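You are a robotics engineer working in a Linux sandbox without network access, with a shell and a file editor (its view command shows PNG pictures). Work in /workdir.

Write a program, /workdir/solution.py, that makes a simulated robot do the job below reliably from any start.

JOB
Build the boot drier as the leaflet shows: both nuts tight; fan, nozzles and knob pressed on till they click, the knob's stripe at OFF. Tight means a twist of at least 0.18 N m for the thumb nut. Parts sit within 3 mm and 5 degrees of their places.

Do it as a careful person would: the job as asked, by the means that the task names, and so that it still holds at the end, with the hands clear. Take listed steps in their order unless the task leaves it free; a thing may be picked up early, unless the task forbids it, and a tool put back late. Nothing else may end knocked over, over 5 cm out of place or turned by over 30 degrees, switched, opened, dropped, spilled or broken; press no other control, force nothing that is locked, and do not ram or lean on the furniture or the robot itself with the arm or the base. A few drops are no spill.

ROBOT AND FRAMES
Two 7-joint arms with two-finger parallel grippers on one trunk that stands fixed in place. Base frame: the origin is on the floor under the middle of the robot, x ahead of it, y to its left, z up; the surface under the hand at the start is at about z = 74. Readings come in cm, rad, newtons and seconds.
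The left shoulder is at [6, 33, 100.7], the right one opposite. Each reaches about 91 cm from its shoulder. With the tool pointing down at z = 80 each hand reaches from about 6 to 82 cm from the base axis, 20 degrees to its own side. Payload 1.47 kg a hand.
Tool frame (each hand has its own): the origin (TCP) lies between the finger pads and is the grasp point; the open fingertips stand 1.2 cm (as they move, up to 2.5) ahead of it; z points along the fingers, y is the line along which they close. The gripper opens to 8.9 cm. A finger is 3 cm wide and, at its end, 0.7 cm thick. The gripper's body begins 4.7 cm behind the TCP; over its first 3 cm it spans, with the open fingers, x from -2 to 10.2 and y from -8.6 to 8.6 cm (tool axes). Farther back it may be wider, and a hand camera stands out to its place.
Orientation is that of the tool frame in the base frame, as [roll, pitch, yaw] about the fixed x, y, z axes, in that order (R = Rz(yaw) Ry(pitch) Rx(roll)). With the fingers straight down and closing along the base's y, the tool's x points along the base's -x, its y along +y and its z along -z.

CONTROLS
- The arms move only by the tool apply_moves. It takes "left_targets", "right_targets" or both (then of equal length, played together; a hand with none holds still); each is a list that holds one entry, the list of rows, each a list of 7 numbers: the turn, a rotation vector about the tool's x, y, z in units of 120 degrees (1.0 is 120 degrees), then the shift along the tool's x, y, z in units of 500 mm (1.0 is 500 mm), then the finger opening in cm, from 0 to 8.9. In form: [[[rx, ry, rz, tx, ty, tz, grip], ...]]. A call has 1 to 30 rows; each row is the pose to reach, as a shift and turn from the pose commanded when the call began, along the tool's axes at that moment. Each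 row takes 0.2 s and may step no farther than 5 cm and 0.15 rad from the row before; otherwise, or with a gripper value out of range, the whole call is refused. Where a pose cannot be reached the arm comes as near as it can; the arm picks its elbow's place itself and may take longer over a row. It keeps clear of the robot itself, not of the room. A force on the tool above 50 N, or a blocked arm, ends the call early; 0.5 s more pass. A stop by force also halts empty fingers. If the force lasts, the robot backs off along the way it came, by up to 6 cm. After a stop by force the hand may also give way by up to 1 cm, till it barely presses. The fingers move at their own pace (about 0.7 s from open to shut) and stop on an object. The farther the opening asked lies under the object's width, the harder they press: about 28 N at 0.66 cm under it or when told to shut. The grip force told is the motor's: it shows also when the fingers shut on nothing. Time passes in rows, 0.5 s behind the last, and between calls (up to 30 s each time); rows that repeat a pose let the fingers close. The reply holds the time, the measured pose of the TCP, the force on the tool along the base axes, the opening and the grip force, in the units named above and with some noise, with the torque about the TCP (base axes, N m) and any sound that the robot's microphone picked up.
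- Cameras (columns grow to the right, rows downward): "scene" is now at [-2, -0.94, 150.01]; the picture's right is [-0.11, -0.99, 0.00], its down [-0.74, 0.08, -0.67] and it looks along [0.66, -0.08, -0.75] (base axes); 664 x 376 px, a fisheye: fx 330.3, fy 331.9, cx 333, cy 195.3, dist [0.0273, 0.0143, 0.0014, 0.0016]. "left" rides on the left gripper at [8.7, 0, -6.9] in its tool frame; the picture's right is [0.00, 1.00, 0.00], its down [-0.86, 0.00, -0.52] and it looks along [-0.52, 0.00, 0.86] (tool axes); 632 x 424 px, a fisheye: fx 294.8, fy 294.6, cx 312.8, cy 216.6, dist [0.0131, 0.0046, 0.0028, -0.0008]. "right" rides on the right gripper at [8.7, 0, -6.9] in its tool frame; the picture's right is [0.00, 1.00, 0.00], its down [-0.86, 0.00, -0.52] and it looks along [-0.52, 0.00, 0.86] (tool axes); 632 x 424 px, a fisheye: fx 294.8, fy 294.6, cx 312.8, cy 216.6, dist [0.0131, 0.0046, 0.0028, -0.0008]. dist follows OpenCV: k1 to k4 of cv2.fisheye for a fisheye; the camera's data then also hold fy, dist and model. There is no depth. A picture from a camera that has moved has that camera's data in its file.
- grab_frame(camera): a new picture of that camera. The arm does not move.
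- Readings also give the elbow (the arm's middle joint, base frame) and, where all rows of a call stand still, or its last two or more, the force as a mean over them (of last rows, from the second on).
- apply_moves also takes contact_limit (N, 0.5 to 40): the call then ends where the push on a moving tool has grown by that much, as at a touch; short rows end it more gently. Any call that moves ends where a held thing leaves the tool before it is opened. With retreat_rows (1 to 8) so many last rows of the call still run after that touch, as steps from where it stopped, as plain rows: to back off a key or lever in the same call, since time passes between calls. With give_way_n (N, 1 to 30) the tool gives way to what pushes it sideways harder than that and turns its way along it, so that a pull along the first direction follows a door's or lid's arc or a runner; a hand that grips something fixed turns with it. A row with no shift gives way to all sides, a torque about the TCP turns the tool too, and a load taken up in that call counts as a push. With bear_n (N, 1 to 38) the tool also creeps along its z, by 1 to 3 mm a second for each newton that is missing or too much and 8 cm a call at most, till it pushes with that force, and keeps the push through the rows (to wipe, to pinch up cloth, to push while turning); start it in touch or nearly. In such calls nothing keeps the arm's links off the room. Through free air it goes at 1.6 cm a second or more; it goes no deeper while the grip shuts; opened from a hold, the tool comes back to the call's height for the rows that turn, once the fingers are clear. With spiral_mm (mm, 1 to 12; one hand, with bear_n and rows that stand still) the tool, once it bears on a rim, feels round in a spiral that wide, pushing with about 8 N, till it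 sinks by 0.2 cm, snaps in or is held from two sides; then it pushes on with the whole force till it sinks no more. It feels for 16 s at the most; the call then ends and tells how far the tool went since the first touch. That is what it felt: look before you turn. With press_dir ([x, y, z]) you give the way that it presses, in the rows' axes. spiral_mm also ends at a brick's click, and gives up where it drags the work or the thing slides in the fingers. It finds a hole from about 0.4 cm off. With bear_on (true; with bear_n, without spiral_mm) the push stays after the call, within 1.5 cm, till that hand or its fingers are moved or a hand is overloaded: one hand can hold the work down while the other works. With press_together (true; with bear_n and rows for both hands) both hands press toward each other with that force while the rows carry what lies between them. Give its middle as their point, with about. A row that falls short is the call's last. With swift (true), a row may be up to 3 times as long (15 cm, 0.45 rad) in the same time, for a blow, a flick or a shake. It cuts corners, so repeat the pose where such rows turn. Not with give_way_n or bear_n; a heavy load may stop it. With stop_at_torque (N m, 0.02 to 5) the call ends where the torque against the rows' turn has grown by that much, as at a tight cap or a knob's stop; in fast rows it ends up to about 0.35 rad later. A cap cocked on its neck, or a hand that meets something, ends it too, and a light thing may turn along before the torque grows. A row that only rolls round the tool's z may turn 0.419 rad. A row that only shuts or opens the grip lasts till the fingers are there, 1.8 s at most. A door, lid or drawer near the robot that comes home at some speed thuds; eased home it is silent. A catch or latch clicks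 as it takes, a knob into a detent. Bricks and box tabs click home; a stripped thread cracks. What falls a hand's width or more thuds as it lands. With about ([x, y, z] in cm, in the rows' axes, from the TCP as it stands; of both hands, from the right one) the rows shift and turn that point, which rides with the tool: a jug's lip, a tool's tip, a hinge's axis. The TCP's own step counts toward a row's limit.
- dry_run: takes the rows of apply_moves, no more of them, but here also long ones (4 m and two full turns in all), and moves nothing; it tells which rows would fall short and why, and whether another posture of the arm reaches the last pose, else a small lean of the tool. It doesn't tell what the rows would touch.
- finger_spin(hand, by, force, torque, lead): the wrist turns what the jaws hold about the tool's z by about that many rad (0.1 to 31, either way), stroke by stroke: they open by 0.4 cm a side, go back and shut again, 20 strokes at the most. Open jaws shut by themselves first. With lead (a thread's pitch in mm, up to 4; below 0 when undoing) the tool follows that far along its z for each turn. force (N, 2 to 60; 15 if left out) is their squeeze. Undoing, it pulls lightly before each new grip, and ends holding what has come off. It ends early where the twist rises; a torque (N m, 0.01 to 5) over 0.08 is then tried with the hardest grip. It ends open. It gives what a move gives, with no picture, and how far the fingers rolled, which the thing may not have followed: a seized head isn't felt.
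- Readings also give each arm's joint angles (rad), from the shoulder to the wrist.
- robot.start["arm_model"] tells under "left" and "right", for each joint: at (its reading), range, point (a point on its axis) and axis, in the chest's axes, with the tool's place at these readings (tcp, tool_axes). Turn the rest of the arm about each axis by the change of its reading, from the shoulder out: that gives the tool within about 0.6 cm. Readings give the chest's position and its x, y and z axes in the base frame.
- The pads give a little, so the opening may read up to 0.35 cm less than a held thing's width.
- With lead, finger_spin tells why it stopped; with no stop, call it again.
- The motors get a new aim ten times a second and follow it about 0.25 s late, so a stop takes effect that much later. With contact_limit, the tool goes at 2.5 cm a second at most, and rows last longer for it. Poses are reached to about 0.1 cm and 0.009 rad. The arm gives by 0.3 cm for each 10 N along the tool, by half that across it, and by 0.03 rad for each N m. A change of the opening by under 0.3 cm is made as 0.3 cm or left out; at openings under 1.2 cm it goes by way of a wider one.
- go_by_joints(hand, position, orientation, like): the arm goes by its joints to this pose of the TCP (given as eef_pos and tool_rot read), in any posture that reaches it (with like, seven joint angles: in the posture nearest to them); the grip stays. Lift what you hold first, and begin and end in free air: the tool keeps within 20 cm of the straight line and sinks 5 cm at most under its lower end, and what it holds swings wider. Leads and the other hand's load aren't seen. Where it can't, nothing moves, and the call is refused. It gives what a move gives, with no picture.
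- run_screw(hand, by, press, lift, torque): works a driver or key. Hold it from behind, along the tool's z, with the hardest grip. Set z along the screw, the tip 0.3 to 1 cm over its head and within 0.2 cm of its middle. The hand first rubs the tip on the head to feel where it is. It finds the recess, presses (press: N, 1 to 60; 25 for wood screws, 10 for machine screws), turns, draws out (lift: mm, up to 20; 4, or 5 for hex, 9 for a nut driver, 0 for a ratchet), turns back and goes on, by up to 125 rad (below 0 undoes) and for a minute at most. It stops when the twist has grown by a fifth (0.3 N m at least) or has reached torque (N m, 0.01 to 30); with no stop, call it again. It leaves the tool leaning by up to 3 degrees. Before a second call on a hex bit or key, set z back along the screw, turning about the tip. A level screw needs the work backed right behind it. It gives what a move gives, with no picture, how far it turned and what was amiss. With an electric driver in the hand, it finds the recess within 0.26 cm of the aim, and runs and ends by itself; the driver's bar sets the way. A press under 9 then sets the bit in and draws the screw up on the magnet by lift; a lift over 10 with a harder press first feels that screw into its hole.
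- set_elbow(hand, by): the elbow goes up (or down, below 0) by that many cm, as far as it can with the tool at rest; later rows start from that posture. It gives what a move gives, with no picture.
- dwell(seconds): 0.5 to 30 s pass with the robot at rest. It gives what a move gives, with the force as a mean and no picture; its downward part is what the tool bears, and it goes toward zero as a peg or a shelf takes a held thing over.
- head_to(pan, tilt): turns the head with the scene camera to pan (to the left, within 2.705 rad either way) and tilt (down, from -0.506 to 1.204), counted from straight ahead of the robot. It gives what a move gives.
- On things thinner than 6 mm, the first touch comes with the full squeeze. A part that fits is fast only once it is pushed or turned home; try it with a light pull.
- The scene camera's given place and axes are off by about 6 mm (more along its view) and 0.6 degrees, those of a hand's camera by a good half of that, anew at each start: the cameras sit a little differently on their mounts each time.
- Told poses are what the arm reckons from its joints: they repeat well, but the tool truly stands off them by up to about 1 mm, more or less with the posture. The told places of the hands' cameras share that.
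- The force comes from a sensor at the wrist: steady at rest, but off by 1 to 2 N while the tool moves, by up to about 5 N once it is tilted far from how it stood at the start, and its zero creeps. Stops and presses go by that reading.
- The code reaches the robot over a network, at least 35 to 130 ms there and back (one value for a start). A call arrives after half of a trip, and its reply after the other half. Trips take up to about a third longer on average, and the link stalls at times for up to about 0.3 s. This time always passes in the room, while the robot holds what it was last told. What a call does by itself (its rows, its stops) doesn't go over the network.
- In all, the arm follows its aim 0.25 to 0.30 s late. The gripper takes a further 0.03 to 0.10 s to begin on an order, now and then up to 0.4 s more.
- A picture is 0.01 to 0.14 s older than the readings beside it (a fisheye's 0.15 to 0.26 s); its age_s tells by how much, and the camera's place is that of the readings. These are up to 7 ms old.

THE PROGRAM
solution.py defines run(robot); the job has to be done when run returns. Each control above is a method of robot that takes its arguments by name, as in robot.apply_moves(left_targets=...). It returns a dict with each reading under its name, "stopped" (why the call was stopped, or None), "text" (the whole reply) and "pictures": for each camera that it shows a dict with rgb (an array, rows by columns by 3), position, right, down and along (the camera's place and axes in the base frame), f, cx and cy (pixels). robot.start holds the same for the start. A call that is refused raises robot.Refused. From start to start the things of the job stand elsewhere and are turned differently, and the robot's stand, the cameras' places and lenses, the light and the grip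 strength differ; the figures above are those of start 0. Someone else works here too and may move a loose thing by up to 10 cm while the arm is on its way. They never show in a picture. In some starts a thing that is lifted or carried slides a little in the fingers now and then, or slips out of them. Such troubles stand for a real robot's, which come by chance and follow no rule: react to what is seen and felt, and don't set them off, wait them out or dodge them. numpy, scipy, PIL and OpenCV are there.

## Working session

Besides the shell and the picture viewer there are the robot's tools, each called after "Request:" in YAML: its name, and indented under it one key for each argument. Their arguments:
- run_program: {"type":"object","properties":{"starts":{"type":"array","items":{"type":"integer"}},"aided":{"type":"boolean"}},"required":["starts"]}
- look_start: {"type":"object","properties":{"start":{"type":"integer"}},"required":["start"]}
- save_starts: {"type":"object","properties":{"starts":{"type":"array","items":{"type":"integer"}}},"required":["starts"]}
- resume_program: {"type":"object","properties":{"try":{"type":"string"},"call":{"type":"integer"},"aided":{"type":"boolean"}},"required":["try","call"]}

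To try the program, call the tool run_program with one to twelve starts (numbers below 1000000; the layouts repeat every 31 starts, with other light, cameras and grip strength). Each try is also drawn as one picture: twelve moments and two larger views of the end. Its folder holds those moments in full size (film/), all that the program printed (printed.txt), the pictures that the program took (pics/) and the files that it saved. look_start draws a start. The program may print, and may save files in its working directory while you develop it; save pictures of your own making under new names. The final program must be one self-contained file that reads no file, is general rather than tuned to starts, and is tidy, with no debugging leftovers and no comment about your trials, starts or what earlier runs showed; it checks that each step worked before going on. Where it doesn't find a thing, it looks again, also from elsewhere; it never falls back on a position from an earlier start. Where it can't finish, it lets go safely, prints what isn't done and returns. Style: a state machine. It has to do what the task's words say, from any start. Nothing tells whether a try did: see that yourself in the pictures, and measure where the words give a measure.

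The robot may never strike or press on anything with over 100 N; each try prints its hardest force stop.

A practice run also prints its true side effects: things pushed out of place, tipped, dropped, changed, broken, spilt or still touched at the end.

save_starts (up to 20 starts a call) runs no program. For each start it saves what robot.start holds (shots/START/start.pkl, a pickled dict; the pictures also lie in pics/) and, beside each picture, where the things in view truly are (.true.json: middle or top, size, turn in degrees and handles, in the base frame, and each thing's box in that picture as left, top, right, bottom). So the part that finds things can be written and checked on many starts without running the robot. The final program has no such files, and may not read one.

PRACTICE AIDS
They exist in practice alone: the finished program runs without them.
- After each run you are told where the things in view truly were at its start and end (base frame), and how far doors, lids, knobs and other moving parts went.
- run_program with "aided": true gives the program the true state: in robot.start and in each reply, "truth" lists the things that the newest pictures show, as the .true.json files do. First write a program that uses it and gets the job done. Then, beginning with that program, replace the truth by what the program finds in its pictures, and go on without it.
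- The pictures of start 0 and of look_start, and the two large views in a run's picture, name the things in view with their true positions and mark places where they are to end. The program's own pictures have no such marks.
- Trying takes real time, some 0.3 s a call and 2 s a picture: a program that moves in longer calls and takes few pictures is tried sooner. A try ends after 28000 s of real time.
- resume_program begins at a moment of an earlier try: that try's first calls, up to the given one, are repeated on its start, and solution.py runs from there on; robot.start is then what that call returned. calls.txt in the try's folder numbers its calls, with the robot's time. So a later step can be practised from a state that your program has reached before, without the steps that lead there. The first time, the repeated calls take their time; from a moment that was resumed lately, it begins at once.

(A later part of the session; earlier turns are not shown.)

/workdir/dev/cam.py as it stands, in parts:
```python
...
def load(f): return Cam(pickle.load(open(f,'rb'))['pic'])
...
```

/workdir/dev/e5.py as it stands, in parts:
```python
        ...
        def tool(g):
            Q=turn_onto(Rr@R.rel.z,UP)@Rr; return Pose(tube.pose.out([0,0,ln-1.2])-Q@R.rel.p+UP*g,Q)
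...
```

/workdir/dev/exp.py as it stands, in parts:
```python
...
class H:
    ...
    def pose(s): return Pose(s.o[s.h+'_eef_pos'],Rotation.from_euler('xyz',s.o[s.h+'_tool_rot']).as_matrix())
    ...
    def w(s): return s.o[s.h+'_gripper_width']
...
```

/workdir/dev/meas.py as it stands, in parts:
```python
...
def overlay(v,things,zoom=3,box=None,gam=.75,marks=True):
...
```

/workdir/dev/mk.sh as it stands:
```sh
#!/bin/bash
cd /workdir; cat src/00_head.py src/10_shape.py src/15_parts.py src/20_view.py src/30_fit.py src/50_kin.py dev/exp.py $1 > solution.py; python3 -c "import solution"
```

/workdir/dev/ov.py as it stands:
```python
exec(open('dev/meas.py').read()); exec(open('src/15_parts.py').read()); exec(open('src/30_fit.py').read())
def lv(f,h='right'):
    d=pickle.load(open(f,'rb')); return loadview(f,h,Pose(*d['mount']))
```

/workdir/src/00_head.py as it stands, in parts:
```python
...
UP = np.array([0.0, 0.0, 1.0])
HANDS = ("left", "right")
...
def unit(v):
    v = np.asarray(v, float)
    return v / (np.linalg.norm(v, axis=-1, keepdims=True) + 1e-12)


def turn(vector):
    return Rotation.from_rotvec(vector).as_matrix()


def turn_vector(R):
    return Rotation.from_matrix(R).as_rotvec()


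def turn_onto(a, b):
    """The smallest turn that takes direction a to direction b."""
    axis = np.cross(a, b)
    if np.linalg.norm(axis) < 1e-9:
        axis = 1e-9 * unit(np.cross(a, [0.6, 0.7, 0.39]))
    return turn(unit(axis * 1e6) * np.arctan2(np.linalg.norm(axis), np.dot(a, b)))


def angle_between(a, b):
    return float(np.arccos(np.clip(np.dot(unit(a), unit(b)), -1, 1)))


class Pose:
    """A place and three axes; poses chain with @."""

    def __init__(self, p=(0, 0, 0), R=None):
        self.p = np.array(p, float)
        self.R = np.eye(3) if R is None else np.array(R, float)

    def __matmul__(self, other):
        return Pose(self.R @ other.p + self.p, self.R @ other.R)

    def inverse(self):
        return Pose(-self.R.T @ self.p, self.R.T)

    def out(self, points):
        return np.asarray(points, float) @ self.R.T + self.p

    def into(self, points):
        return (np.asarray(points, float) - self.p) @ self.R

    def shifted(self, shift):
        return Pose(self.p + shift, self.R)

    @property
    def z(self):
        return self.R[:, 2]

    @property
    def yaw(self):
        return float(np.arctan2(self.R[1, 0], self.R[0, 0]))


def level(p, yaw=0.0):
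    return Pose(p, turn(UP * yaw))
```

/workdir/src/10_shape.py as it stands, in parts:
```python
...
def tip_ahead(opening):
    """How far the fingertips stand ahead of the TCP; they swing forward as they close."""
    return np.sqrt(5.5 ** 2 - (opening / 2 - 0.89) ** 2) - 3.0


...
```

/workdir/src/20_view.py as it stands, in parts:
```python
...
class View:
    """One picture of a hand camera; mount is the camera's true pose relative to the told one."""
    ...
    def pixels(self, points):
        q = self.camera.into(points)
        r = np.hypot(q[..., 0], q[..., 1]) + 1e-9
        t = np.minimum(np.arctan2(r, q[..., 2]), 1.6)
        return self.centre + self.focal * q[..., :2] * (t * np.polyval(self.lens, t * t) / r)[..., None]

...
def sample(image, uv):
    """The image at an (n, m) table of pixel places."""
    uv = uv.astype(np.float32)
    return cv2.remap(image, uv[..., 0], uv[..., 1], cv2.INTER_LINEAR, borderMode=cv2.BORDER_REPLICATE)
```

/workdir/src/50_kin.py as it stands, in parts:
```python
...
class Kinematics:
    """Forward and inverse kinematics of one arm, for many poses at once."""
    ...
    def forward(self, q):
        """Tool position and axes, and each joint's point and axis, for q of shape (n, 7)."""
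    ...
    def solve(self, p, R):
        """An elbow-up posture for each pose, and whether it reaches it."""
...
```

Request:
run_program:
  starts: [47,49,50,51,53,55,56,57,58,59,60]
  aided: true

```text
start 47: the program ran to its end; ended at 29 s after 25 calls; force stops 0; side effects: none; picture: runs/012_start47/film.png
truly, at the start (base frame, cm): boot drier base middle [52.7, -7.1, 77.8], turned -176.0 degrees; charcoal filter middle [52.5, 25.0, 77.1], turned 0.0 degrees; charcoal filter middle [46.0, 25.0, 77.1], turned 0.0 degrees; drier cover middle [65.0, 21.0, 77.1], turned -90.0 degrees; short air tube middle [41.8, -47.9, 80.0], turned 92.0 degrees; long air tube middle [69.0, -28.5, 82.5], turned -90.0 degrees; short air tube middle [65.9, -52.1, 79.1], turned 117.0 degrees; long air tube middle [69.0, -35.5, 82.5], turned -90.0 degrees; fan wheel middle [49.2, 10.4, 76.6], turned 74.0 degrees; thumb nut middle [59.5, -52.5, 74.7], turned 165.0 degrees; thumb nut middle [53.9, -43.3, 75.6], turned 1.0 degrees; air nozzle middle [52.6, -19.2, 75.7], turned 89.0 degrees; air nozzle middle [44.1, -26.8, 76.7], turned -18.0 degrees; air nozzle middle [56.1, -35.0, 76.7], turned -13.0 degrees; air nozzle middle [48.7, -36.5, 76.7], turned 9.0 degrees; timer knob middle [47.2, -46.5, 75.9], turned -66.0 degrees
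truly, at the end (base frame, cm): boot drier base middle [52.7, -7.1, 77.8], turned -176.0 degrees; charcoal filter middle [52.5, 25.0, 77.1], turned 0.0 degrees; charcoal filter middle [46.0, 25.0, 77.1], turned 0.0 degrees; drier cover middle [65.0, 21.0, 77.1], turned -90.0 degrees; short air tube middle [41.8, -47.9, 80.0], turned 92.0 degrees; long air tube middle [69.0, -28.5, 82.5], turned -90.0 degrees; short air tube middle [65.9, -52.1, 79.1], turned 117.0 degrees; long air tube middle [69.0, -35.5, 82.5], turned -90.0 degrees; fan wheel middle [49.2, 10.4, 76.6], turned 74.0 degrees; thumb nut middle [59.5, -52.5, 74.7], turned 165.0 degrees; thumb nut middle [53.9, -43.3, 75.6], turned 1.0 degrees; air nozzle middle [52.6, -19.2, 75.7], turned 89.0 degrees; air nozzle middle [44.1, -26.8, 76.7], turned -18.0 degrees; air nozzle middle [56.1, -35.0, 76.7], turned -13.0 degrees; air nozzle middle [48.7, -36.5, 76.7], turned 9.0 degrees; timer knob middle [47.2, -46.5, 75.9], turned -66.0 degrees

start 49: the program ran to its end; ended at 30 s after 25 calls; force stops 0; side effects: none; picture: runs/012_start49/film.png
truly, at the start (base frame, cm): boot drier base middle [56.4, -7.6, 77.8], turned -91.0 degrees; charcoal filter middle [57.5, 25.0, 77.1], turned 0.0 degrees; charcoal filter middle [43.4, 23.2, 74.7], turned -167.0 degrees; drier cover middle [70.0, 21.0, 77.1], turned -90.0 degrees; short air tube middle [67.0, -28.5, 80.0], turned -90.0 degrees; long air tube middle [74.0, -28.5, 82.5], turned -90.0 degrees; short air tube middle [68.7, -54.5, 75.4], turned 179.0 degrees; long air tube middle [74.0, -35.5, 82.5], turned -90.0 degrees; fan wheel middle [56.0, 10.6, 76.6], turned 100.0 degrees; thumb nut middle [65.1, -53.1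, 74.7], turned 162.0 degrees; thumb nut middle [61.1, -40.8, 75.6], turned 106.0 degrees; air nozzle middle [60.6, -21.5, 75.7], turned 80.0 degrees; air nozzle middle [52.4, -24.2, 76.6], turned 29.0 degrees; air nozzle middle [61.9, -30.6, 76.7], turned 0.0 degrees; air nozzle middle [50.2, -37.4, 76.7], turned 19.0 degrees; timer knob middle [59.9, -52.6, 75.0], turned -26.0 degrees
truly, at the end (base frame, cm): boot drier base middle [56.4, -7.6, 77.8], turned -91.0 degrees; charcoal filter middle [57.5, 25.0, 77.1], turned 0.0 degrees; charcoal filter middle [43.4, 23.2, 74.7], turned -167.0 degrees; drier cover middle [70.0, 21.0, 77.1], turned -90.0 degrees; short air tube middle [67.0, -28.5, 80.0], turned -90.0 degrees; long air tube middle [74.0, -28.5, 82.5], turned -90.0 degrees; short air tube middle [68.7, -54.5, 75.4], turned 179.0 degrees; long air tube middle [74.0, -35.5, 82.5], turned -90.0 degrees; fan wheel middle [56.0, 10.6, 76.6], turned 100.0 degrees; thumb nut middle [65.1, -53.1, 74.7], turned 162.0 degrees; thumb nut middle [61.1, -40.8, 75.6], turned 106.0 degrees; air nozzle middle [60.6, -21.5, 75.7], turned 80.0 degrees; air nozzle middle [52.4, -24.2, 76.6], turned 29.0 degrees; air nozzle middle [61.9, -30.6, 76.7], turned 0.0 degrees; air nozzle middle [50.2, -37.4, 76.7], turned 19.0 degrees; timer knob middle [59.9, -52.6, 75.0], turned -26.0 degrees

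start 50: the program ran to its end; ended at 27 s after 25 calls; force stops 0; side effects: none; picture: runs/012_start50/film.png
truly, at the start (base frame, cm): boot drier base middle [58.1, 7.8, 77.8], turned -178.0 degrees; charcoal filter middle [57.5, 40.0, 77.1], turned 0.0 degrees; charcoal filter middle [48.2, 47.7, 77.1], turned -30.0 degrees; drier cover middle [70.0, 36.0, 77.1], turned -90.0 degrees; short air tube middle [64.9, -5.3, 78.4], turned 10.0 degrees; long air tube middle [74.0, -13.5, 82.5], turned -90.0 degrees; short air tube middle [62.1, -26.8, 80.0], turned -12.0 degrees; long air tube middle [74.0, -20.5, 82.5], turned -90.0 degrees; fan wheel middle [45.8, 27.0, 76.5], turned -33.0 degrees; thumb nut middle [68.4, -26.2, 75.6], turned 167.0 degrees; thumb nut middle [49.7, -32.9, 75.6], turned -167.0 degrees; air nozzle middle [58.0, -13.0, 77.3], turned -90.0 degrees; air nozzle middle [47.2, -11.2, 76.6], turned -136.0 degrees; air nozzle middle [58.0, -20.0, 77.3], turned -90.0 degrees; air nozzle middle [50.8, -23.3, 76.7], turned 23.0 degrees; timer knob middle [55.4, -37.8, 75.0], turned 7.0 degrees
truly, at the end (base frame, cm): boot drier base middle [58.1, 7.8, 77.8], turned -178.0 degrees; charcoal filter middle [57.5, 40.0, 77.1], turned 0.0 degrees; charcoal filter middle [48.2, 47.7, 77.1], turned -30.0 degrees; drier cover middle [70.0, 36.0, 77.1], turned -90.0 degrees; short air tube middle [64.9, -5.3, 78.4], turned 10.0 degrees; long air tube middle [74.0, -13.5, 82.5], turned -90.0 degrees; short air tube middle [62.1, -26.8, 80.0], turned -12.0 degrees; long air tube middle [74.0, -20.5, 82.5], turned -90.0 degrees; fan wheel middle [45.8, 27.0, 76.5], turned -33.0 degrees; thumb nut middle [68.4, -26.2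, 75.6], turned 167.0 degrees; thumb nut middle [49.7, -32.9, 75.6], turned -167.0 degrees; air nozzle middle [58.0, -13.0, 77.3], turned -90.0 degrees; air nozzle middle [47.2, -11.2, 76.6], turned -136.0 degrees; air nozzle middle [58.0, -20.0, 77.3], turned -90.0 degrees; air nozzle middle [50.8, -23.3, 76.7], turned 23.0 degrees; timer knob middle [55.4, -37.8, 75.0], turned 7.0 degrees

start 51: the program ran to its end; ended at 31 s after 25 calls; force stops 0; side effects: none; picture: runs/012_start51/film.png
truly, at the start (base frame, cm): boot drier base middle [62.4, -0.6, 77.8], turned -7.0 degrees; charcoal filter middle [57.5, 30.0, 77.1], turned 0.0 degrees; charcoal filter middle [48.6, 40.0, 77.0], turned -145.0 degrees; drier cover middle [69.0, 31.5, 77.1], turned -81.0 degrees; short air tube middle [68.0, -14.7, 77.7], turned 178.0 degrees; long air tube middle [74.0, -23.5, 82.5], turned -90.0 degrees; short air tube middle [73.1, -50.9, 75.4], turned -180.0 degrees; long air tube middle [74.0, -30.5, 82.5], turned -90.0 degrees; fan wheel middle [47.3, 16.6, 76.6], turned 101.0 degrees; thumb nut middle [68.5, -48.8, 74.7], turned 83.0 degrees; thumb nut middle [60.5, -44.0, 75.0], turned 109.0 degrees; air nozzle middle [58.0, -23.0, 77.3], turned -90.0 degrees; air nozzle middle [51.0, -23.0, 77.3], turned -90.0 degrees; air nozzle middle [56.8, -30.9, 76.7], turned 66.0 degrees; air nozzle middle [51.0, -30.0, 77.3], turned -90.0 degrees; timer knob middle [50.7, -47.8, 75.0], turned -114.0 degrees
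truly, at the end (base frame, cm): boot drier base middle [62.4, -0.6, 77.8], turned -7.0 degrees; charcoal filter middle [57.5, 30.0, 77.1], turned 0.0 degrees; charcoal filter middle [48.6, 40.0, 77.0], turned -145.0 degrees; drier cover middle [69.0, 31.5, 77.1], turned -81.0 degrees; short air tube middle [68.0, -14.7, 77.7], turned 178.0 degrees; long air tube middle [74.0, -23.5, 82.5], turned -90.0 degrees; short air tube middle [73.1, -50.9, 75.4], turned -180.0 degrees; long air tube middle [74.0, -30.5, 82.5], turned -90.0 degrees; fan wheel middle [47.3, 16.6, 76.6], turned 101.0 degrees; thumb nut middle [68.5, -48.8, 74.7], turned 83.0 degrees; thumb nut middle [60.5, -44.0, 75.0], turned 109.0 degrees; air nozzle middle [58.0, -23.0, 77.3], turned -90.0 degrees; air nozzle middle [51.0, -23.0, 77.3], turned -90.0 degrees; air nozzle middle [56.8, -30.9, 76.7], turned 66.0 degrees; air nozzle middle [51.0, -30.0, 77.3], turned -90.0 degrees; timer knob middle [50.7, -47.8, 75.0], turned -114.0 degrees

start 53: the program ran to its end; ended at 30 s after 25 calls; force stops 0; side effects: none; picture: runs/012_start53/film.png
truly, at the start (base frame, cm): boot drier base middle [64.5, -0.8, 77.8], turned 11.0 degrees; charcoal filter middle [60.2, 22.5, 77.1], turned 2.0 degrees; charcoal filter middle [51.0, 30.0, 77.1], turned 0.0 degrees; drier cover middle [70.0, 26.0, 77.1], turned -90.0 degrees; short air tube middle [66.9, -16.9, 79.1], turned -116.0 degrees; long air tube middle [74.0, -23.5, 82.5], turned -90.0 degrees; short air tube middle [50.4, -47.4, 79.1], turned -125.0 degrees; long air tube middle [74.0, -30.5, 82.5], turned -90.0 degrees; fan wheel middle [54.0, 17.7, 76.6], turned -90.0 degrees; thumb nut middle [73.5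, -47.3, 74.7], turned 91.0 degrees; thumb nut middle [65.1, -38.8, 75.6], turned -89.0 degrees; air nozzle middle [58.5, -20.6, 76.7], turned -56.0 degrees; air nozzle middle [47.6, -20.6, 76.7], turned -67.0 degrees; air nozzle middle [59.8, -32.4, 76.7], turned -103.0 degrees; air nozzle middle [51.0, -30.0, 77.3], turned -90.0 degrees; timer knob middle [56.8, -38.0, 75.9], turned -72.0 degrees
truly, at the end (base frame, cm): boot drier base middle [64.5, -0.8, 77.8], turned 11.0 degrees; charcoal filter middle [60.2, 22.5, 77.1], turned 2.0 degrees; charcoal filter middle [51.0, 30.0, 77.1], turned 0.0 degrees; drier cover middle [70.0, 26.0, 77.1], turned -90.0 degrees; short air tube middle [66.9, -16.9, 79.1], turned -116.0 degrees; long air tube middle [74.0, -23.5, 82.5], turned -90.0 degrees; short air tube middle [50.4, -47.4, 79.1], turned -125.0 degrees; long air tube middle [74.0, -30.5, 82.5], turned -90.0 degrees; fan wheel middle [54.0, 17.7, 76.6], turned -90.0 degrees; thumb nut middle [73.5, -47.3, 74.7], turned 91.0 degrees; thumb nut middle [65.1, -38.8, 75.6], turned -89.0 degrees; air nozzle middle [58.5, -20.6, 76.7], turned -56.0 degrees; air nozzle middle [47.6, -20.6, 76.7], turned -67.0 degrees; air nozzle middle [59.8, -32.4, 76.7], turned -103.0 degrees; air nozzle middle [51.0, -30.0, 77.3], turned -90.0 degrees; timer knob middle [56.8, -38.0, 75.9], turned -72.0 degrees

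start 55: the program ran to its end; ended at 28 s after 25 calls; force stops 0; side effects: none; picture: runs/012_start55/film.png
truly, at the start (base frame, cm): boot drier base middle [60.9, 10.5, 77.8], turned 92.0 degrees; charcoal filter middle [52.5, 45.0, 77.1], turned 0.0 degrees; charcoal filter middle [48.6, 53.1, 77.1], turned -173.0 degrees; drier cover middle [65.0, 41.0, 77.1], turned -90.0 degrees; short air tube middle [61.4, -7.9, 80.0], turned -90.0 degrees; long air tube middle [68.4, -7.9, 82.5], turned -90.0 degrees; short air tube middle [61.4, -14.9, 80.0], turned -90.0 degrees; long air tube middle [68.4, -14.9, 82.5], turned -90.0 degrees; fan wheel middle [43.8, 30.5, 76.6], turned -96.0 degrees; thumb nut middle [53.9, -24.2, 75.6], turned -125.0 degrees; thumb nut middle [60.0, -32.3, 74.7], turned -171.0 degrees; air nozzle middle [48.8, -1.3, 75.8], turned 69.0 degrees; air nozzle middle [39.5, -5.7, 76.2], turned -143.0 degrees; air nozzle middle [55.5, -14.7, 76.6], turned 164.0 degrees; air nozzle middle [45.4, -14.3, 77.3], turned -90.0 degrees; timer knob middle [52.3, -32.6, 75.0], turned 94.0 degrees
truly, at the end (base frame, cm): boot drier base middle [60.9, 10.5, 77.8], turned 92.0 degrees; charcoal filter middle [52.5, 45.0, 77.1], turned 0.0 degrees; charcoal filter middle [48.6, 53.1, 77.1], turned -173.0 degrees; drier cover middle [65.0, 41.0, 77.1], turned -90.0 degrees; short air tube middle [61.4, -7.9, 80.0], turned -90.0 degrees; long air tube middle [68.4, -7.9, 82.5], turned -90.0 degrees; short air tube middle [61.4, -14.9, 80.0], turned -90.0 degrees; long air tube middle [68.4, -14.9, 82.5], turned -90.0 degrees; fan wheel middle [43.8, 30.5, 76.6], turned -96.0 degrees; thumb nut middle [53.9, -24.2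, 75.6], turned -125.0 degrees; thumb nut middle [60.0, -32.3, 74.7], turned -171.0 degrees; air nozzle middle [48.8, -1.3, 75.8], turned 69.0 degrees; air nozzle middle [39.5, -5.7, 76.2], turned -143.0 degrees; air nozzle middle [55.5, -14.7, 76.6], turned 164.0 degrees; air nozzle middle [45.4, -14.3, 77.3], turned -90.0 degrees; timer knob middle [52.3, -32.6, 75.0], turned 94.0 degrees

start 56: the program ran to its end; ended at 28 s after 25 calls; force stops 0; side effects: none; picture: runs/012_start56/film.png
truly, at the start (base frame, cm): boot drier base middle [47.1, -7.6, 77.8], turned -18.0 degrees; charcoal filter middle [47.5, 25.0, 77.1], turned 0.0 degrees; charcoal filter middle [40.7, 34.5, 77.1], turned 24.0 degrees; drier cover middle [59.8, 31.3, 76.9], turned -100.0 degrees; short air tube middle [37.9, -41.5, 80.0], turned 151.0 degrees; long air tube middle [64.0, -28.5, 82.5], turned -90.0 degrees; short air tube middle [46.6, -52.6, 79.1], turned 62.0 degrees; long air tube middle [64.0, -35.5, 82.5], turned -90.0 degrees; fan wheel middle [44.0, 12.7, 76.6], turned -90.0 degrees; thumb nut middle [51.0, -43.3, 75.6], turned 4.0 degrees; thumb nut middle [55.3, -53.3, 74.7], turned -132.0 degrees; air nozzle middle [49.5, -24.6, 76.7], turned -149.0 degrees; air nozzle middle [37.2, -25.6, 76.7], turned -162.0 degrees; air nozzle middle [51.7, -34.7, 76.6], turned -11.0 degrees; air nozzle middle [44.0, -36.7, 76.7], turned -116.0 degrees; timer knob middle [56.9, -44.4, 75.9], turned 95.0 degrees
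truly, at the end (base frame, cm): boot drier base middle [47.1, -7.6, 77.8], turned -18.0 degrees; charcoal filter middle [47.5, 25.0, 77.1], turned 0.0 degrees; charcoal filter middle [40.7, 34.5, 77.1], turned 24.0 degrees; drier cover middle [59.8, 31.3, 76.9], turned -100.0 degrees; short air tube middle [37.9, -41.5, 80.0], turned 151.0 degrees; long air tube middle [64.0, -28.5, 82.5], turned -90.0 degrees; short air tube middle [46.6, -52.6, 79.1], turned 62.0 degrees; long air tube middle [64.0, -35.5, 82.5], turned -90.0 degrees; fan wheel middle [44.0, 12.7, 76.6], turned -90.0 degrees; thumb nut middle [51.0, -43.3, 75.6], turned 4.0 degrees; thumb nut middle [55.3, -53.3, 74.7], turned -132.0 degrees; air nozzle middle [49.5, -24.6, 76.7], turned -149.0 degrees; air nozzle middle [37.2, -25.6, 76.7], turned -162.0 degrees; air nozzle middle [51.7, -34.7, 76.6], turned -11.0 degrees; air nozzle middle [44.0, -36.7, 76.7], turned -116.0 degrees; timer knob middle [56.9, -44.4, 75.9], turned 95.0 degrees

start 57: the program ran to its end; ended at 27 s after 25 calls; force stops 0; side effects: none; picture: runs/012_start57/film.png
truly, at the start (base frame, cm): boot drier base middle [64.7, -9.9, 77.8], turned -86.0 degrees; charcoal filter middle [62.2, 23.6, 77.1], turned -3.0 degrees; charcoal filter middle [55.7, 23.9, 77.1], turned -3.0 degrees; drier cover middle [76.5, 22.1, 77.1], turned -87.0 degrees; short air tube middle [72.0, -28.5, 80.0], turned -90.0 degrees; long air tube middle [79.0, -28.5, 82.5], turned -90.0 degrees; short air tube middle [62.4, -52.4, 79.1], turned 71.0 degrees; long air tube middle [79.0, -35.5, 82.5], turned -90.0 degrees; fan wheel middle [55.9, 8.9, 76.6], turned -114.0 degrees; thumb nut middle [55.9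, -33.1, 75.6], turned 146.0 degrees; thumb nut middle [63.3, -41.0, 75.6], turned -82.0 degrees; air nozzle middle [63.0, -28.0, 77.3], turned -90.0 degrees; air nozzle middle [56.0, -28.0, 77.3], turned -90.0 degrees; air nozzle middle [63.5, -33.6, 76.7], turned 116.0 degrees; air nozzle middle [54.6, -44.1, 76.7], turned -9.0 degrees; timer knob middle [56.1, -50.6, 75.0], turned -109.0 degrees
truly, at the end (base frame, cm): boot drier base middle [64.7, -9.9, 77.8], turned -86.0 degrees; charcoal filter middle [62.2, 23.6, 77.1], turned -3.0 degrees; charcoal filter middle [55.7, 23.9, 77.1], turned -3.0 degrees; drier cover middle [76.5, 22.1, 77.1], turned -87.0 degrees; short air tube middle [72.0, -28.5, 80.0], turned -90.0 degrees; long air tube middle [79.0, -28.5, 82.5], turned -90.0 degrees; short air tube middle [62.4, -52.4, 79.1], turned 71.0 degrees; long air tube middle [79.0, -35.5, 82.5], turned -90.0 degrees; fan wheel middle [55.9, 8.9, 76.6], turned -114.0 degrees; thumb nut middle [55.9, -33.1, 75.6], turned 146.0 degrees; thumb nut middle [63.3, -41.0, 75.6], turned -82.0 degrees; air nozzle middle [63.0, -28.0, 77.3], turned -90.0 degrees; air nozzle middle [56.0, -28.0, 77.3], turned -90.0 degrees; air nozzle middle [63.5, -33.6, 76.7], turned 116.0 degrees; air nozzle middle [54.6, -44.1, 76.7], turned -9.0 degrees; timer knob middle [56.1, -50.6, 75.0], turned -109.0 degrees

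start 58: the program ran to its end; ended at 27 s after 25 calls; force stops 0; side effects: none; picture: runs/012_start58/film.png
truly, at the start (base frame, cm): boot drier base middle [54.0, 3.2, 77.8], turned 89.0 degrees; charcoal filter middle [57.6, 35.9, 77.1], turned 5.0 degrees; charcoal filter middle [43.4, 33.6, 74.7], turned 7.0 degrees; drier cover middle [68.8, 35.2, 77.1], turned -81.0 degrees; short air tube middle [69.3, -7.7, 75.4], turned 179.0 degrees; long air tube middle [74.0, -18.5, 82.5], turned -90.0 degrees; short air tube middle [67.1, -42.4, 79.1], turned -135.0 degrees; long air tube middle [74.0, -25.5, 82.5], turned -90.0 degrees; fan wheel middle [55.1, 23.3, 76.6], turned -85.0 degrees; thumb nut middle [69.9, -36.2, 75.6], turned 163.0 degrees; thumb nut middle [60.9, -31.8, 75.6], turned -72.0 degrees; air nozzle middle [55.6, -16.2, 76.7], turned -137.0 degrees; air nozzle middle [46.5, -10.7, 75.7], turned 92.0 degrees; air nozzle middle [60.9, -23.8, 76.7], turned -2.0 degrees; air nozzle middle [50.7, -27.1, 76.7], turned 1.0 degrees; timer knob middle [53.3, -41.9, 75.0], turned 172.0 degrees
truly, at the end (base frame, cm): boot drier base middle [54.0, 3.2, 77.8], turned 89.0 degrees; charcoal filter middle [57.6, 35.9, 77.1], turned 5.0 degrees; charcoal filter middle [43.4, 33.6, 74.7], turned 7.0 degrees; drier cover middle [68.8, 35.2, 77.1], turned -81.0 degrees; short air tube middle [69.3, -7.7, 75.4], turned 179.0 degrees; long air tube middle [74.0, -18.5, 82.5], turned -90.0 degrees; short air tube middle [67.1, -42.4, 79.1], turned -135.0 degrees; long air tube middle [74.0, -25.5, 82.5], turned -90.0 degrees; fan wheel middle [55.1, 23.3, 76.6], turned -85.0 degrees; thumb nut middle [69.9, -36.2, 75.6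], turned 163.0 degrees; thumb nut middle [60.9, -31.8, 75.6], turned -72.0 degrees; air nozzle middle [55.6, -16.2, 76.7], turned -137.0 degrees; air nozzle middle [46.5, -10.7, 75.7], turned 92.0 degrees; air nozzle middle [60.9, -23.8, 76.7], turned -2.0 degrees; air nozzle middle [50.7, -27.1, 76.7], turned 1.0 degrees; timer knob middle [53.3, -41.9, 75.0], turned 172.0 degrees

start 59: the program ran to its end; ended at 28 s after 25 calls; force stops 0; side effects: none; picture: runs/012_start59/film.png
truly, at the start (base frame, cm): boot drier base middle [60.7, 5.2, 77.8], turned 91.0 degrees; charcoal filter middle [52.5, 40.0, 77.1], turned 0.0 degrees; charcoal filter middle [37.5, 32.9, 74.7], turned 1.0 degrees; drier cover middle [65.0, 36.0, 77.1], turned -90.0 degrees; short air tube middle [41.7, -29.7, 80.0], turned 167.0 degrees; long air tube middle [69.0, -13.5, 82.5], turned -90.0 degrees; short air tube middle [62.0, -20.5, 80.0], turned -90.0 degrees; long air tube middle [69.0, -20.5, 82.5], turned -90.0 degrees; fan wheel middle [49.0, 27.7, 76.6], turned -90.0 degrees; thumb nut middle [45.1, -37.5, 74.7], turned 106.0 degrees; thumb nut middle [60.8, -35.4, 74.7], turned 28.0 degrees; air nozzle middle [53.0, -13.0, 77.3], turned -90.0 degrees; air nozzle middle [46.0, -13.0, 77.3], turned -90.0 degrees; air nozzle middle [59.7, -26.5, 76.7], turned -96.0 degrees; air nozzle middle [47.9, -29.8, 76.7], turned 130.0 degrees; timer knob middle [51.1, -38.2, 75.0], turned 132.0 degrees
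truly, at the end (base frame, cm): boot drier base middle [60.7, 5.2, 77.8], turned 91.0 degrees; charcoal filter middle [52.5, 40.0, 77.1], turned 0.0 degrees; charcoal filter middle [37.5, 32.9, 74.7], turned 1.0 degrees; drier cover middle [65.0, 36.0, 77.1], turned -90.0 degrees; short air tube middle [41.7, -29.7, 80.0], turned 167.0 degrees; long air tube middle [69.0, -13.5, 82.5], turned -90.0 degrees; short air tube middle [62.0, -20.5, 80.0], turned -90.0 degrees; long air tube middle [69.0, -20.5, 82.5], turned -90.0 degrees; fan wheel middle [49.0, 27.7, 76.6], turned -90.0 degrees; thumb nut middle [45.1, -37.5, 74.7], turned 106.0 degrees; thumb nut middle [60.8, -35.4, 74.7], turned 28.0 degrees; air nozzle middle [53.0, -13.0, 77.3], turned -90.0 degrees; air nozzle middle [46.0, -13.0, 77.3], turned -90.0 degrees; air nozzle middle [59.7, -26.5, 76.7], turned -96.0 degrees; air nozzle middle [47.9, -29.8, 76.7], turned 130.0 degrees; timer knob middle [51.1, -38.2, 75.0], turned 132.0 degrees

start 60: the program ran to its end; ended at 28 s after 25 calls; force stops 0; side effects: none; picture: runs/012_start60/film.png
truly, at the start (base frame, cm): boot drier base middle [61.9, 2.8, 77.8], turned 20.0 degrees; charcoal filter middle [45.3, 35.9, 76.2], turned -180.0 degrees; charcoal filter middle [51.0, 35.0, 77.1], turned 0.0 degrees; drier cover middle [70.0, 31.0, 77.1], turned -90.0 degrees; short air tube middle [67.0, -18.5, 80.0], turned -90.0 degrees; long air tube middle [74.0, -18.5, 82.5], turned -90.0 degrees; short air tube middle [50.1, -36.6, 80.0], turned 171.0 degrees; long air tube middle [74.0, -25.5, 82.5], turned -90.0 degrees; fan wheel middle [54.0, 22.7, 76.6], turned -90.0 degrees; thumb nut middle [55.6, -40.1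, 75.2], turned -7.0 degrees; thumb nut middle [59.2, -43.5, 74.7], turned 57.0 degrees; air nozzle middle [58.7, -14.7, 76.7], turned 56.0 degrees; air nozzle middle [50.1, -14.7, 76.7], turned 51.0 degrees; air nozzle middle [59.8, -28.4, 76.7], turned -171.0 degrees; air nozzle middle [55.0, -24.1, 76.7], turned 118.0 degrees; timer knob middle [62.9, -37.6, 75.9], turned -78.0 degrees
truly, at the end (base frame, cm): boot drier base middle [61.9, 2.8, 77.8], turned 20.0 degrees; charcoal filter middle [45.3, 35.9, 76.2], turned -180.0 degrees; charcoal filter middle [51.0, 35.0, 77.1], turned 0.0 degrees; drier cover middle [70.0, 31.0, 77.1], turned -90.0 degrees; short air tube middle [67.0, -18.5, 80.0], turned -90.0 degrees; long air tube middle [74.0, -18.5, 82.5], turned -90.0 degrees; short air tube middle [50.1, -36.6, 80.0], turned 171.0 degrees; long air tube middle [74.0, -25.5, 82.5], turned -90.0 degrees; fan wheel middle [54.0, 22.7, 76.6], turned -90.0 degrees; thumb nut middle [55.6, -40.1, 75.2], turned -7.0 degrees; thumb nut middle [59.2, -43.5, 74.7], turned 57.0 degrees; air nozzle middle [58.7, -14.7, 76.7], turned 56.0 degrees; air nozzle middle [50.1, -14.7, 76.7], turned 51.0 degrees; air nozzle middle [59.8, -28.4, 76.7], turned -171.0 degrees; air nozzle middle [55.0, -24.1, 76.7], turned 118.0 degrees; timer knob middle [62.9, -37.6, 75.9], turned -78.0 degrees
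```

```bash
cd /workdir
python3 - <<'EOF'
s=open('src/00_head.py').read()
i=s.index('class Pose:')
s=s[:i]+'''class Pose:
    """A place and three axes, or an array of them; poses chain with @."""

    def __init__(self, p=(0, 0, 0), R=np.eye(3)):
        p, R = np.array(p, float), np.array(R, float)
        many = np.broadcast_shapes(p.shape[:-1], R.shape[:-2])
        self.p, self.R = np.broadcast_to(p, many + (3,)), np.broadcast_to(R, many + (3, 3))

    def __matmul__(self, other):
        return Pose((self.R @ other.p[..., None])[..., 0] + self.p, self.R @ other.R)

    def __getitem__(self, index):
        return Pose(self.p[index], self.R[index])

    def __len__(self):
        return len(self.p)

    def flat(self):
        return Pose(self.p.reshape(-1, 3), self.R.reshape(-1, 3, 3))

    def inverse(self):
        return Pose(-(self.p[..., None, :] @ self.R)[..., 0, :], np.swapaxes(self.R, -1, -2))

    def out(self, points):
        points = np.asarray(points, float)
        return points @ np.swapaxes(self.R, -1, -2) + (self.p if points.ndim == 1 else self.p[..., None, :])

    def into(self, points):
        return (np.asarray(points, float) - self.p) @ self.R

    def shifted(self, shift):
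        return Pose(self.p + shift, self.R)

    def backed(self, distance):
        return self.shifted(-np.asarray(distance)[..., None] * self.z)

    @property
    def z(self):
        return self.R[..., 2]

    @property
    def yaw(self):
        return np.arctan2(self.R[..., 1, 0], self.R[..., 0, 0])


def level(p, yaw=0.0):
    return Pose(p, turn(np.multiply.outer(yaw, UP)))


def joined(poses):
    poses = [pose.flat() for pose in poses]
    return Pose(np.concatenate([pose.p for pose in poses]), np.concatenate([pose.R for pose in poses]))


def circle(n):
    return np.arange(n) * 2 * np.pi / n
'''
s=s.replace('''    return Rotation.from_rotvec(vector).as_matrix()
''','''    vector = np.array(vector, float)
    return Rotation.from_rotvec(vector.reshape(-1, 3)).as_matrix().reshape(vector.shape + (3,))
''').replace('''    return Rotation.from_matrix(R).as_rotvec()
''','''    return Rotation.from_matrix(np.array(R).reshape(-1, 3, 3)).as_rotvec().reshape(R.shape[:-1])
''').replace('''    axis = np.cross(a, b)
    if np.linalg.norm(axis) < 1e-9:
        axis = 1e-9 * unit(np.cross(a, [0.6, 0.7, 0.39]))
    return turn(unit(axis * 1e6) * np.arctan2(np.linalg.norm(axis), np.dot(a, b)))
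''','''    axis = np.cross(a, b) + 1e-7 * np.cross(a, [0.6, 0.7, 0.39])
    return turn(unit(axis * 1e6) * angle_between(a, b)[..., None])
''').replace('''    return float(np.arccos(np.clip(np.dot(unit(a), unit(b)), -1, 1)))''','''    return np.arctan2(np.linalg.norm(np.cross(a, b), axis=-1), np.sum(np.multiply(a, b), axis=-1))''')
open('src/00_head.py','w').write(s)
EOF
cat > dev/fingers.py <<'EOF'
exec(open('dev/ov.py').read())
import copy
runs=sorted(glob.glob('runs/008_*')+glob.glob('runs/011_*')+glob.glob('runs/012_*'))
# segments: ends (x, y outward of pad face, z behind tip), free direction
SEG=[((-1.4,0,0),(1.3,0,0),2),((-1.5,0,-.2),(-1.5,0,-3.3),1),((1.3,.27,0),(1.3,.62,0),2),((1.3,.72,-.15),(1.3,.72,-1.4),1),((1.3,.85,-1.9),(1.3,.85,-3.6),1)]
par=np.array([[a,b] for a,b,_ in SEG],float)
def model(w):
    P,T,D=[],[],[]
    for s in(-1,1):
        for k,(a,b) in enumerate(par):
            n=max(3,int(np.linalg.norm(b-a)/.15)); t=np.linspace(0,1,n)[:,None]; m=np.array([1,s,1])
            P.append((a+(b-a)*t+[0,w/2,tip_ahead(w)])*m); T.append(np.tile(unit(b-a)*m,(n,1)))
            d=np.zeros((n,3,10)); d[:,SEG[k][2],2*k]=(1-t[:,0])*m[SEG[k][2]]; d[:,SEG[k][2],2*k+1]=t[:,0]*m[SEG[k][2]]
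            if k==2: d[:,:,2*k]+=d[:,:,2*k+1]; d[:,:,2*k+1]=d[:,:,2*k]
            D.append(d)
    return map(np.concatenate,(P,T,D))
cams=[]
for r in runs:
    for h in HANDS:
        V=[lv(f,h) for f in sorted(glob.glob(f'{r}/{h[0]}_*.pkl'))]
        v=V[0]; v.w=np.mean([pickle.load(open(x.name,'rb'))['last'][h+'_gripper_width'] for x in V]); v.smooth=np.median([x.smooth for x in V],0).astype(np.float32); v.rgb=v.smooth.astype(np.uint8)
        v.told=v.tool.inverse()@v.told; v.x=np.zeros(6); v.mount=Pose(); v.key=(int(r.split('start')[1]),h); cams.append(v)
print([round(v.w,3) for v in cams[:8]],cams[0].told.p,cams[5].told.p)
prior=np.diag(1/np.array([.22]*3+[.004]*3)**2)
for sg in(10,7,5,3,2,1.5,1,.7,.7):
    A=np.eye(10)/.2**2; b=np.zeros(10); keep=[]
    for v in cams:
        P,T,D=model(v.w); uv=v.pixels(P); slope=np.stack([v.pixels(P+.01*e)-uv for e in np.eye(3)],2)/.01
        t=unit((slope@T[...,None])[...,0]); n=t[:,::-1]*[1,-1]; push=(n[...,None]*slope).sum(1)
        s=np.arange(-3*sg-4,3*sg+4.1,.5); col=sum(sample(v.smooth,uv[:,None]+s[:,None]*n[:,None]+k*t[:,None]) for k in(-1.2,0,1.2))/3
        g=np.linalg.norm(col[:,2:]-col[:,:-2],axis=2)/np.sqrt(col[:,1:-1].mean(2)/100+.1); g=ndimage.gaussian_filter1d(g,.8,axis=1)
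        a_,b_,c_=g[:,:-2],g[:,1:-1],g[:,2:]; pk=(b_>a_)&(b_>=c_); pos=np.where(pk,s[2:-2]+.25*(a_-c_)/np.minimum(a_-2*b_+c_,-1e-6),0); st=pk*(b_**2/(b_**2+400))**2
        cam=v.camera; J=-np.c_[push@cam.R,np.cross(P-cam.p,push)@cam.R]; Jp=np.einsum('ni,nik->nk',push,D)
        x=np.zeros(6)
        for it in range(6):
            m=st*np.exp(-.5*((pos-(J@x)[:,None])/sg)**2); f=m.sum(1); tg=(m*pos).sum(1)/(f+1e-9); w=f/(f+.1)/max(1,sg)
            H=J.T@(J*w[:,None])+prior; x=np.linalg.solve(H,J.T@(w*tg)-prior@v.x)
        C=J.T@(Jp*w[:,None]); A+=Jp.T@(Jp*w[:,None])-C.T@np.linalg.solve(H,C); b+=Jp.T@(w*(tg-J@x)); keep.append((x,H,C,np.sqrt((w*(tg-J@x)**2).sum()/w.sum()),(f/(f+.1)).mean()))
    d=np.linalg.solve(A,b)*(sg<6)
    for v,(x,H,C,_,_) in zip(cams,keep):
        v.x=v.x+x-np.linalg.solve(H,C@d); v.mount=Pose(v.x[:3],turn(v.x[3:]))
    for k in range(5): par[k,:,SEG[k][2]]+=d[2*k:2*k+2] if k!=2 else d[4]+d[5]
    print(sg,'rms %.2f sup %.2f min %.2f'%(np.mean([k[3] for k in keep]),np.mean([k[4] for k in keep]),min(k[4] for k in keep)))
print(par.reshape(5,6)); X=np.array([v.x for v in cams]); print(X.mean(0),X.std(0),np.abs(X).max(0))
pickle.dump({v.key:v.x for v in cams},open('dev/mounts.pkl','wb')); pickle.dump(par,open('dev/fpar.pkl','wb'))
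ims=[]
for v in cams[:2]:
    im=overlay(v,[],3,gam=.5); P,_,_=model(v.w)
    for p in (v.pixels(P)+.5)*3-.5: cv2.circle(im,(int(p[0]*16),int(p[1]*16)),16,(255,0,255),-1,cv2.LINE_AA,4)
    ims.append(im[750:1200,400:-400])
cv2.imwrite('pics/t.png',np.vstack(ims))
EOF
time python3 dev/fingers.py
```

```text
[np.float64(8.88), np.float64(8.88), np.float64(8.88), np.float64(8.88), np.float64(8.88), np.float64(8.88), np.float64(8.88), np.float64(8.88)] [ 8.677  0.04  -6.863] [ 8.709 -0.035 -6.942]
10 rms 1.83 sup 0.87 min 0.82
7 rms 1.13 sup 0.87 min 0.85
5 rms 0.97 sup 0.87 min 0.84
3 rms 0.50 sup 0.86 min 0.83
2 rms 0.35 sup 0.86 min 0.83
1.5 rms 0.32 sup 0.85 min 0.82
1 rms 0.30 sup 0.85 min 0.80
0.7 rms 0.29 sup 0.84 min 0.78
0.7 rms 0.29 sup 0.84 min 0.78
[[-1.4    0.    -0.155  1.3    0.    -0.132]
 [-1.5    0.054 -0.2   -1.5    0.047 -3.3  ]
 [ 1.3    0.27   0.106  1.3    0.62   0.106]
 [ 1.3    0.913 -0.15   1.3    0.915 -1.4  ]
 [ 1.3    1.012 -1.9    1.3    1.021 -3.6  ]]
[ 0.001  0.024  0.015 -0.     0.001  0.   ] [0.213 0.17  0.396 0.002 0.003 0.003] [0.752 0.463 0.896 0.004 0.007 0.009]
real	0m9.605s
user	0m8.514s
sys	0m0.797s
```

View /workdir/pics/t.png

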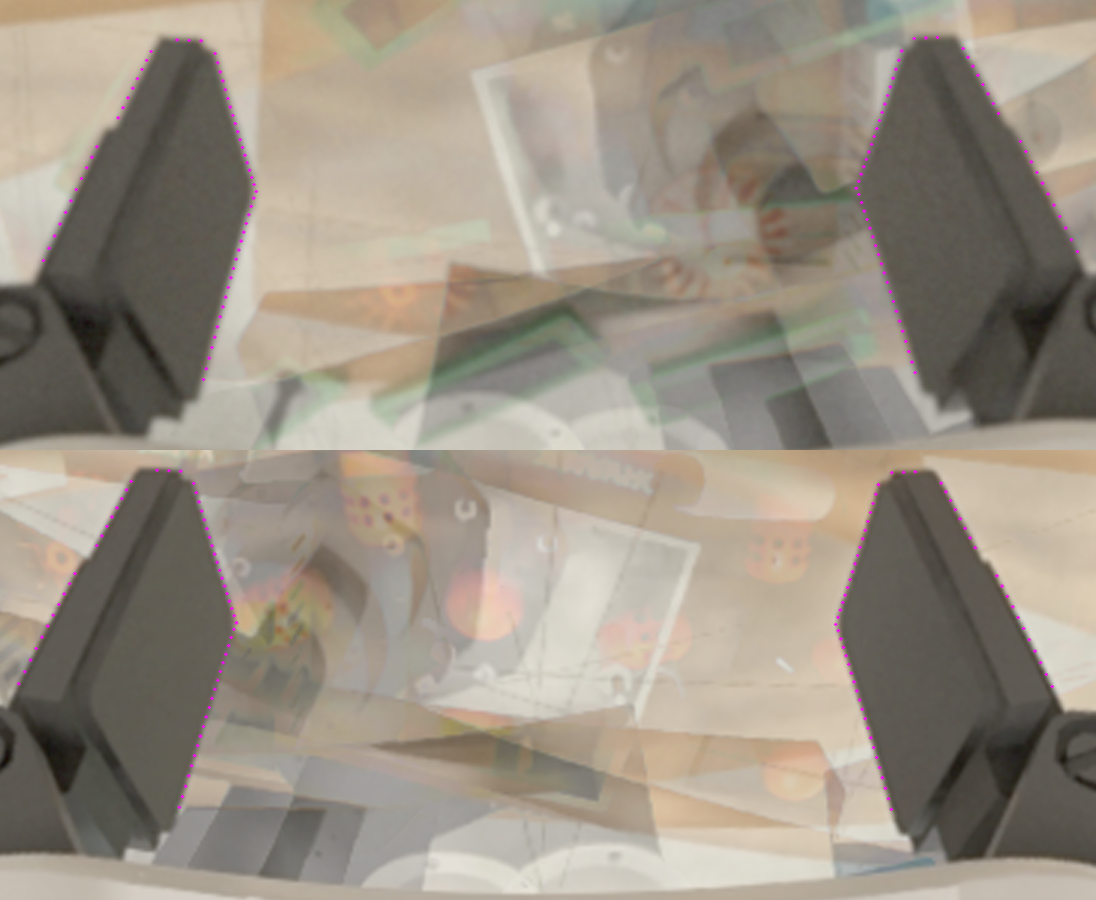

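```bash
cd /workdir; cat > dev/t1.py <<'EOF'
exec(open('dev/ov.py').read())
for r in ['008_start31','008_start33','011_start40']:
    S=pickle.load(open(f'runs/{r}/start.pkl','rb'))
    for h in HANDS:
        tool=Pose(S[h+'_eef_pos'],Rotation.from_euler('xyz',S[h+'_tool_rot']).as_matrix()); v=View(S['pictures'][h],h,tool,8.9,Pose()); c0=tool.inverse()@v.told
        print(r,h,c0.p,turn_vector(c0.R), S['pictures'][h].keys() if r[-1]=='1' and h=='left' else '')
        D=[]
        for f in sorted(glob.glob(f'runs/{r}/{h[0]}_*.pkl')):
            v=lv(f,h); d=v.tool.inverse()@v.told@c0.inverse(); D.append(np.r_[d.p,np.degrees(turn_vector(d.R))])
        print('   ',np.abs(D).max(0))
c0=None
for i in range(1,21):
    v=lv('runs/007_start11/v%03d.pkl'%i); c=v.tool.inverse()@v.told; print(i,c.p,np.degrees(turn_vector(c.R)),end=' | ' if i%2 else '\n')
EOF
python3 dev/t1.py
```

```text
008_start31 left [ 8.61  -0.051 -6.89 ] [-0.425 -0.425  1.527] dict_keys(['position', 'right', 'down', 'along', 'f', 'cx', 'cy', 'fy', 'dist', 'model', 'age_s', 'rgb'])
    [0.074 0.126 0.046 0.146 0.12  0.05 ]
008_start31 right [ 8.62  -0.059 -6.97 ] [-0.426 -0.426  1.528] 
    [0.121 0.171 0.054 0.108 0.118 0.094]
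008_start33 left [ 8.65   0.061 -6.89 ] [-0.425 -0.426  1.528] 
    [0.027 0.111 0.03  0.196 0.212 0.049]
008_start33 right [ 8.63   0.047 -6.95 ] [-0.424 -0.426  1.527] 
    [0.095 0.188 0.036 0.249 0.234 0.232]
011_start40 left [ 8.764 -0.06  -6.812] [-0.428 -0.426  1.528] 
    [0.207 0.138 0.071 0.183 0.129 0.082]
011_start40 right [ 8.77  -0.062 -6.96 ] [-0.426 -0.426  1.528] 
    [0.245 0.121 0.049 0.079 0.097 0.079]
1 [ 8.573  0.011 -6.973] [-24.472 -24.414  87.647] | 2 [ 8.615  0.01  -6.931] [-24.55  -24.465  87.662]
3 [ 8.666 -0.07  -6.947] [-24.406 -24.443  87.603] | 4 [ 8.649  0.064 -6.95 ] [-24.454 -24.367  87.666]
5 [ 8.606 -0.009 -6.907] [-24.429 -24.45   87.657] | 6 [ 8.566 -0.029 -6.977] [-24.373 -24.433  87.625]
7 [ 8.62  -0.014 -6.948] [-24.478 -24.325  87.64 ] | 8 [ 8.735  0.044 -6.978] [-24.354 -24.325  87.69 ]
9 [ 8.693  0.024 -6.956] [-24.369 -24.345  87.592] | 10 [ 8.58   0.024 -6.964] [-24.375 -24.383  87.69 ]
11 [ 8.613  0.008 -6.975] [-24.473 -24.453  87.684] | 12 [ 8.582  0.006 -6.934] [-24.476 -24.476  87.611]
13 [ 8.582 -0.021 -6.964] [-24.488 -24.368  87.749] | 14 [ 8.589 -0.051 -7.   ] [-24.387 -24.453  87.604]
15 [ 8.651 -0.04  -6.947] [-24.398 -24.53   87.69 ] | 16 [ 8.651 -0.04  -6.947] [-24.401 -24.53   87.689]
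17 [ 8.651 -0.04  -6.947] [-24.398 -24.53   87.69 ] | 18 [ 8.657 -0.033 -6.946] [-24.398 -24.53   87.69 ]
19 [ 8.651 -0.04  -6.947] [-24.401 -24.53   87.689] | 20 [ 8.648 -0.059 -7.008] [-24.383 -24.536  87.685]
```

```bash
cd /workdir; cat > dev/t1.py <<'EOF'
exec(open('dev/ov.py').read()); exec(open('src/50_kin.py').read())
def down(yaw,pitch=0):
    a=np.radians(yaw); x=np.array([np.cos(a),np.sin(a),0])
    return np.stack([x,np.cross(-UP,x),-UP],1)@turn([0,np.radians(pitch),0])
runs=sorted(glob.glob('runs/008_*')+glob.glob('runs/011_*')+glob.glob('runs/012_*'))
A=[];C=[]
for r in runs:
    S=pickle.load(open(f'{r}/start.pkl','rb'))
    for h,s in zip(HANDS,(1,-1)):
        K=Kinematics(S['arm_model'][h],np.array(S['chest position']),S['chest axes']); D=[]
        for f in sorted(glob.glob(f'{r}/{h[0]}_*.pkl')):
            x,y=map(int,f[:-4].split('_')[-2:]); R=down(s*0.6*np.degrees(np.arctan2(y-33,x-6)),25); P=Pose(np.array([x,s*y,117])-R@[8.7,0,-6.9],R)
            v=lv(f,h); q=np.array([pickle.load(open(f,'rb'))['last'][h+'_joint angles']]); p,Rk,_,_=K.forward(q); F=Pose(p[0],Rk[0])
            six=lambda d:np.r_[d.p,np.degrees(turn_vector(d.R))]
            cam=v.told@Pose([8.7,0,-6.9],turn([-.4266,-.4266,1.5297])).inverse()
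            D.append([six(P.inverse()@v.tool),six(P.inverse()@cam),six(v.tool.inverse()@cam),six(F.inverse()@v.tool),six(F.inverse()@cam)])
        D=np.array(D); A.append(D-D.mean(0)); C.append(D.mean(0))
for k,n in enumerate(['tool-cmd','cam-cmd','cam-tool','tool-fk','cam-fk']): print(n,np.concatenate(A)[:,k].std(0),'| mean',np.mean(C,0)[k],np.std(C,0)[k])
EOF
python3 dev/t1.py
```

```text
tool-cmd [0.044 0.051 0.037 0.123 0.144 0.128] | mean [ 0.003  0.011 -0.007 -0.023  0.008  0.027] [0.02  0.029 0.017 0.05  0.055 0.061]
cam-cmd [0.045 0.06  0.037 0.111 0.121 0.121] | mean [-0.029  0.012 -0.003  0.008  0.05  -0.049] [0.059 0.076 0.06  0.069 0.061 0.058]
cam-tool [0.024 0.035 0.029 0.044 0.059 0.052] | mean [-0.032  0.001  0.004  0.031  0.043 -0.076] [0.057 0.062 0.058 0.054 0.049 0.042]
tool-fk [0.03  0.041 0.036 0.044 0.06  0.063] | mean [-0.004  0.015 -0.    -0.007 -0.002  0.012] [0.019 0.02  0.022 0.02  0.03  0.029]
cam-fk [0.037 0.052 0.041 0.047 0.07  0.069] | mean [-0.036  0.015  0.003  0.024  0.041 -0.065] [0.057 0.064 0.065 0.052 0.055 0.05 ]
```

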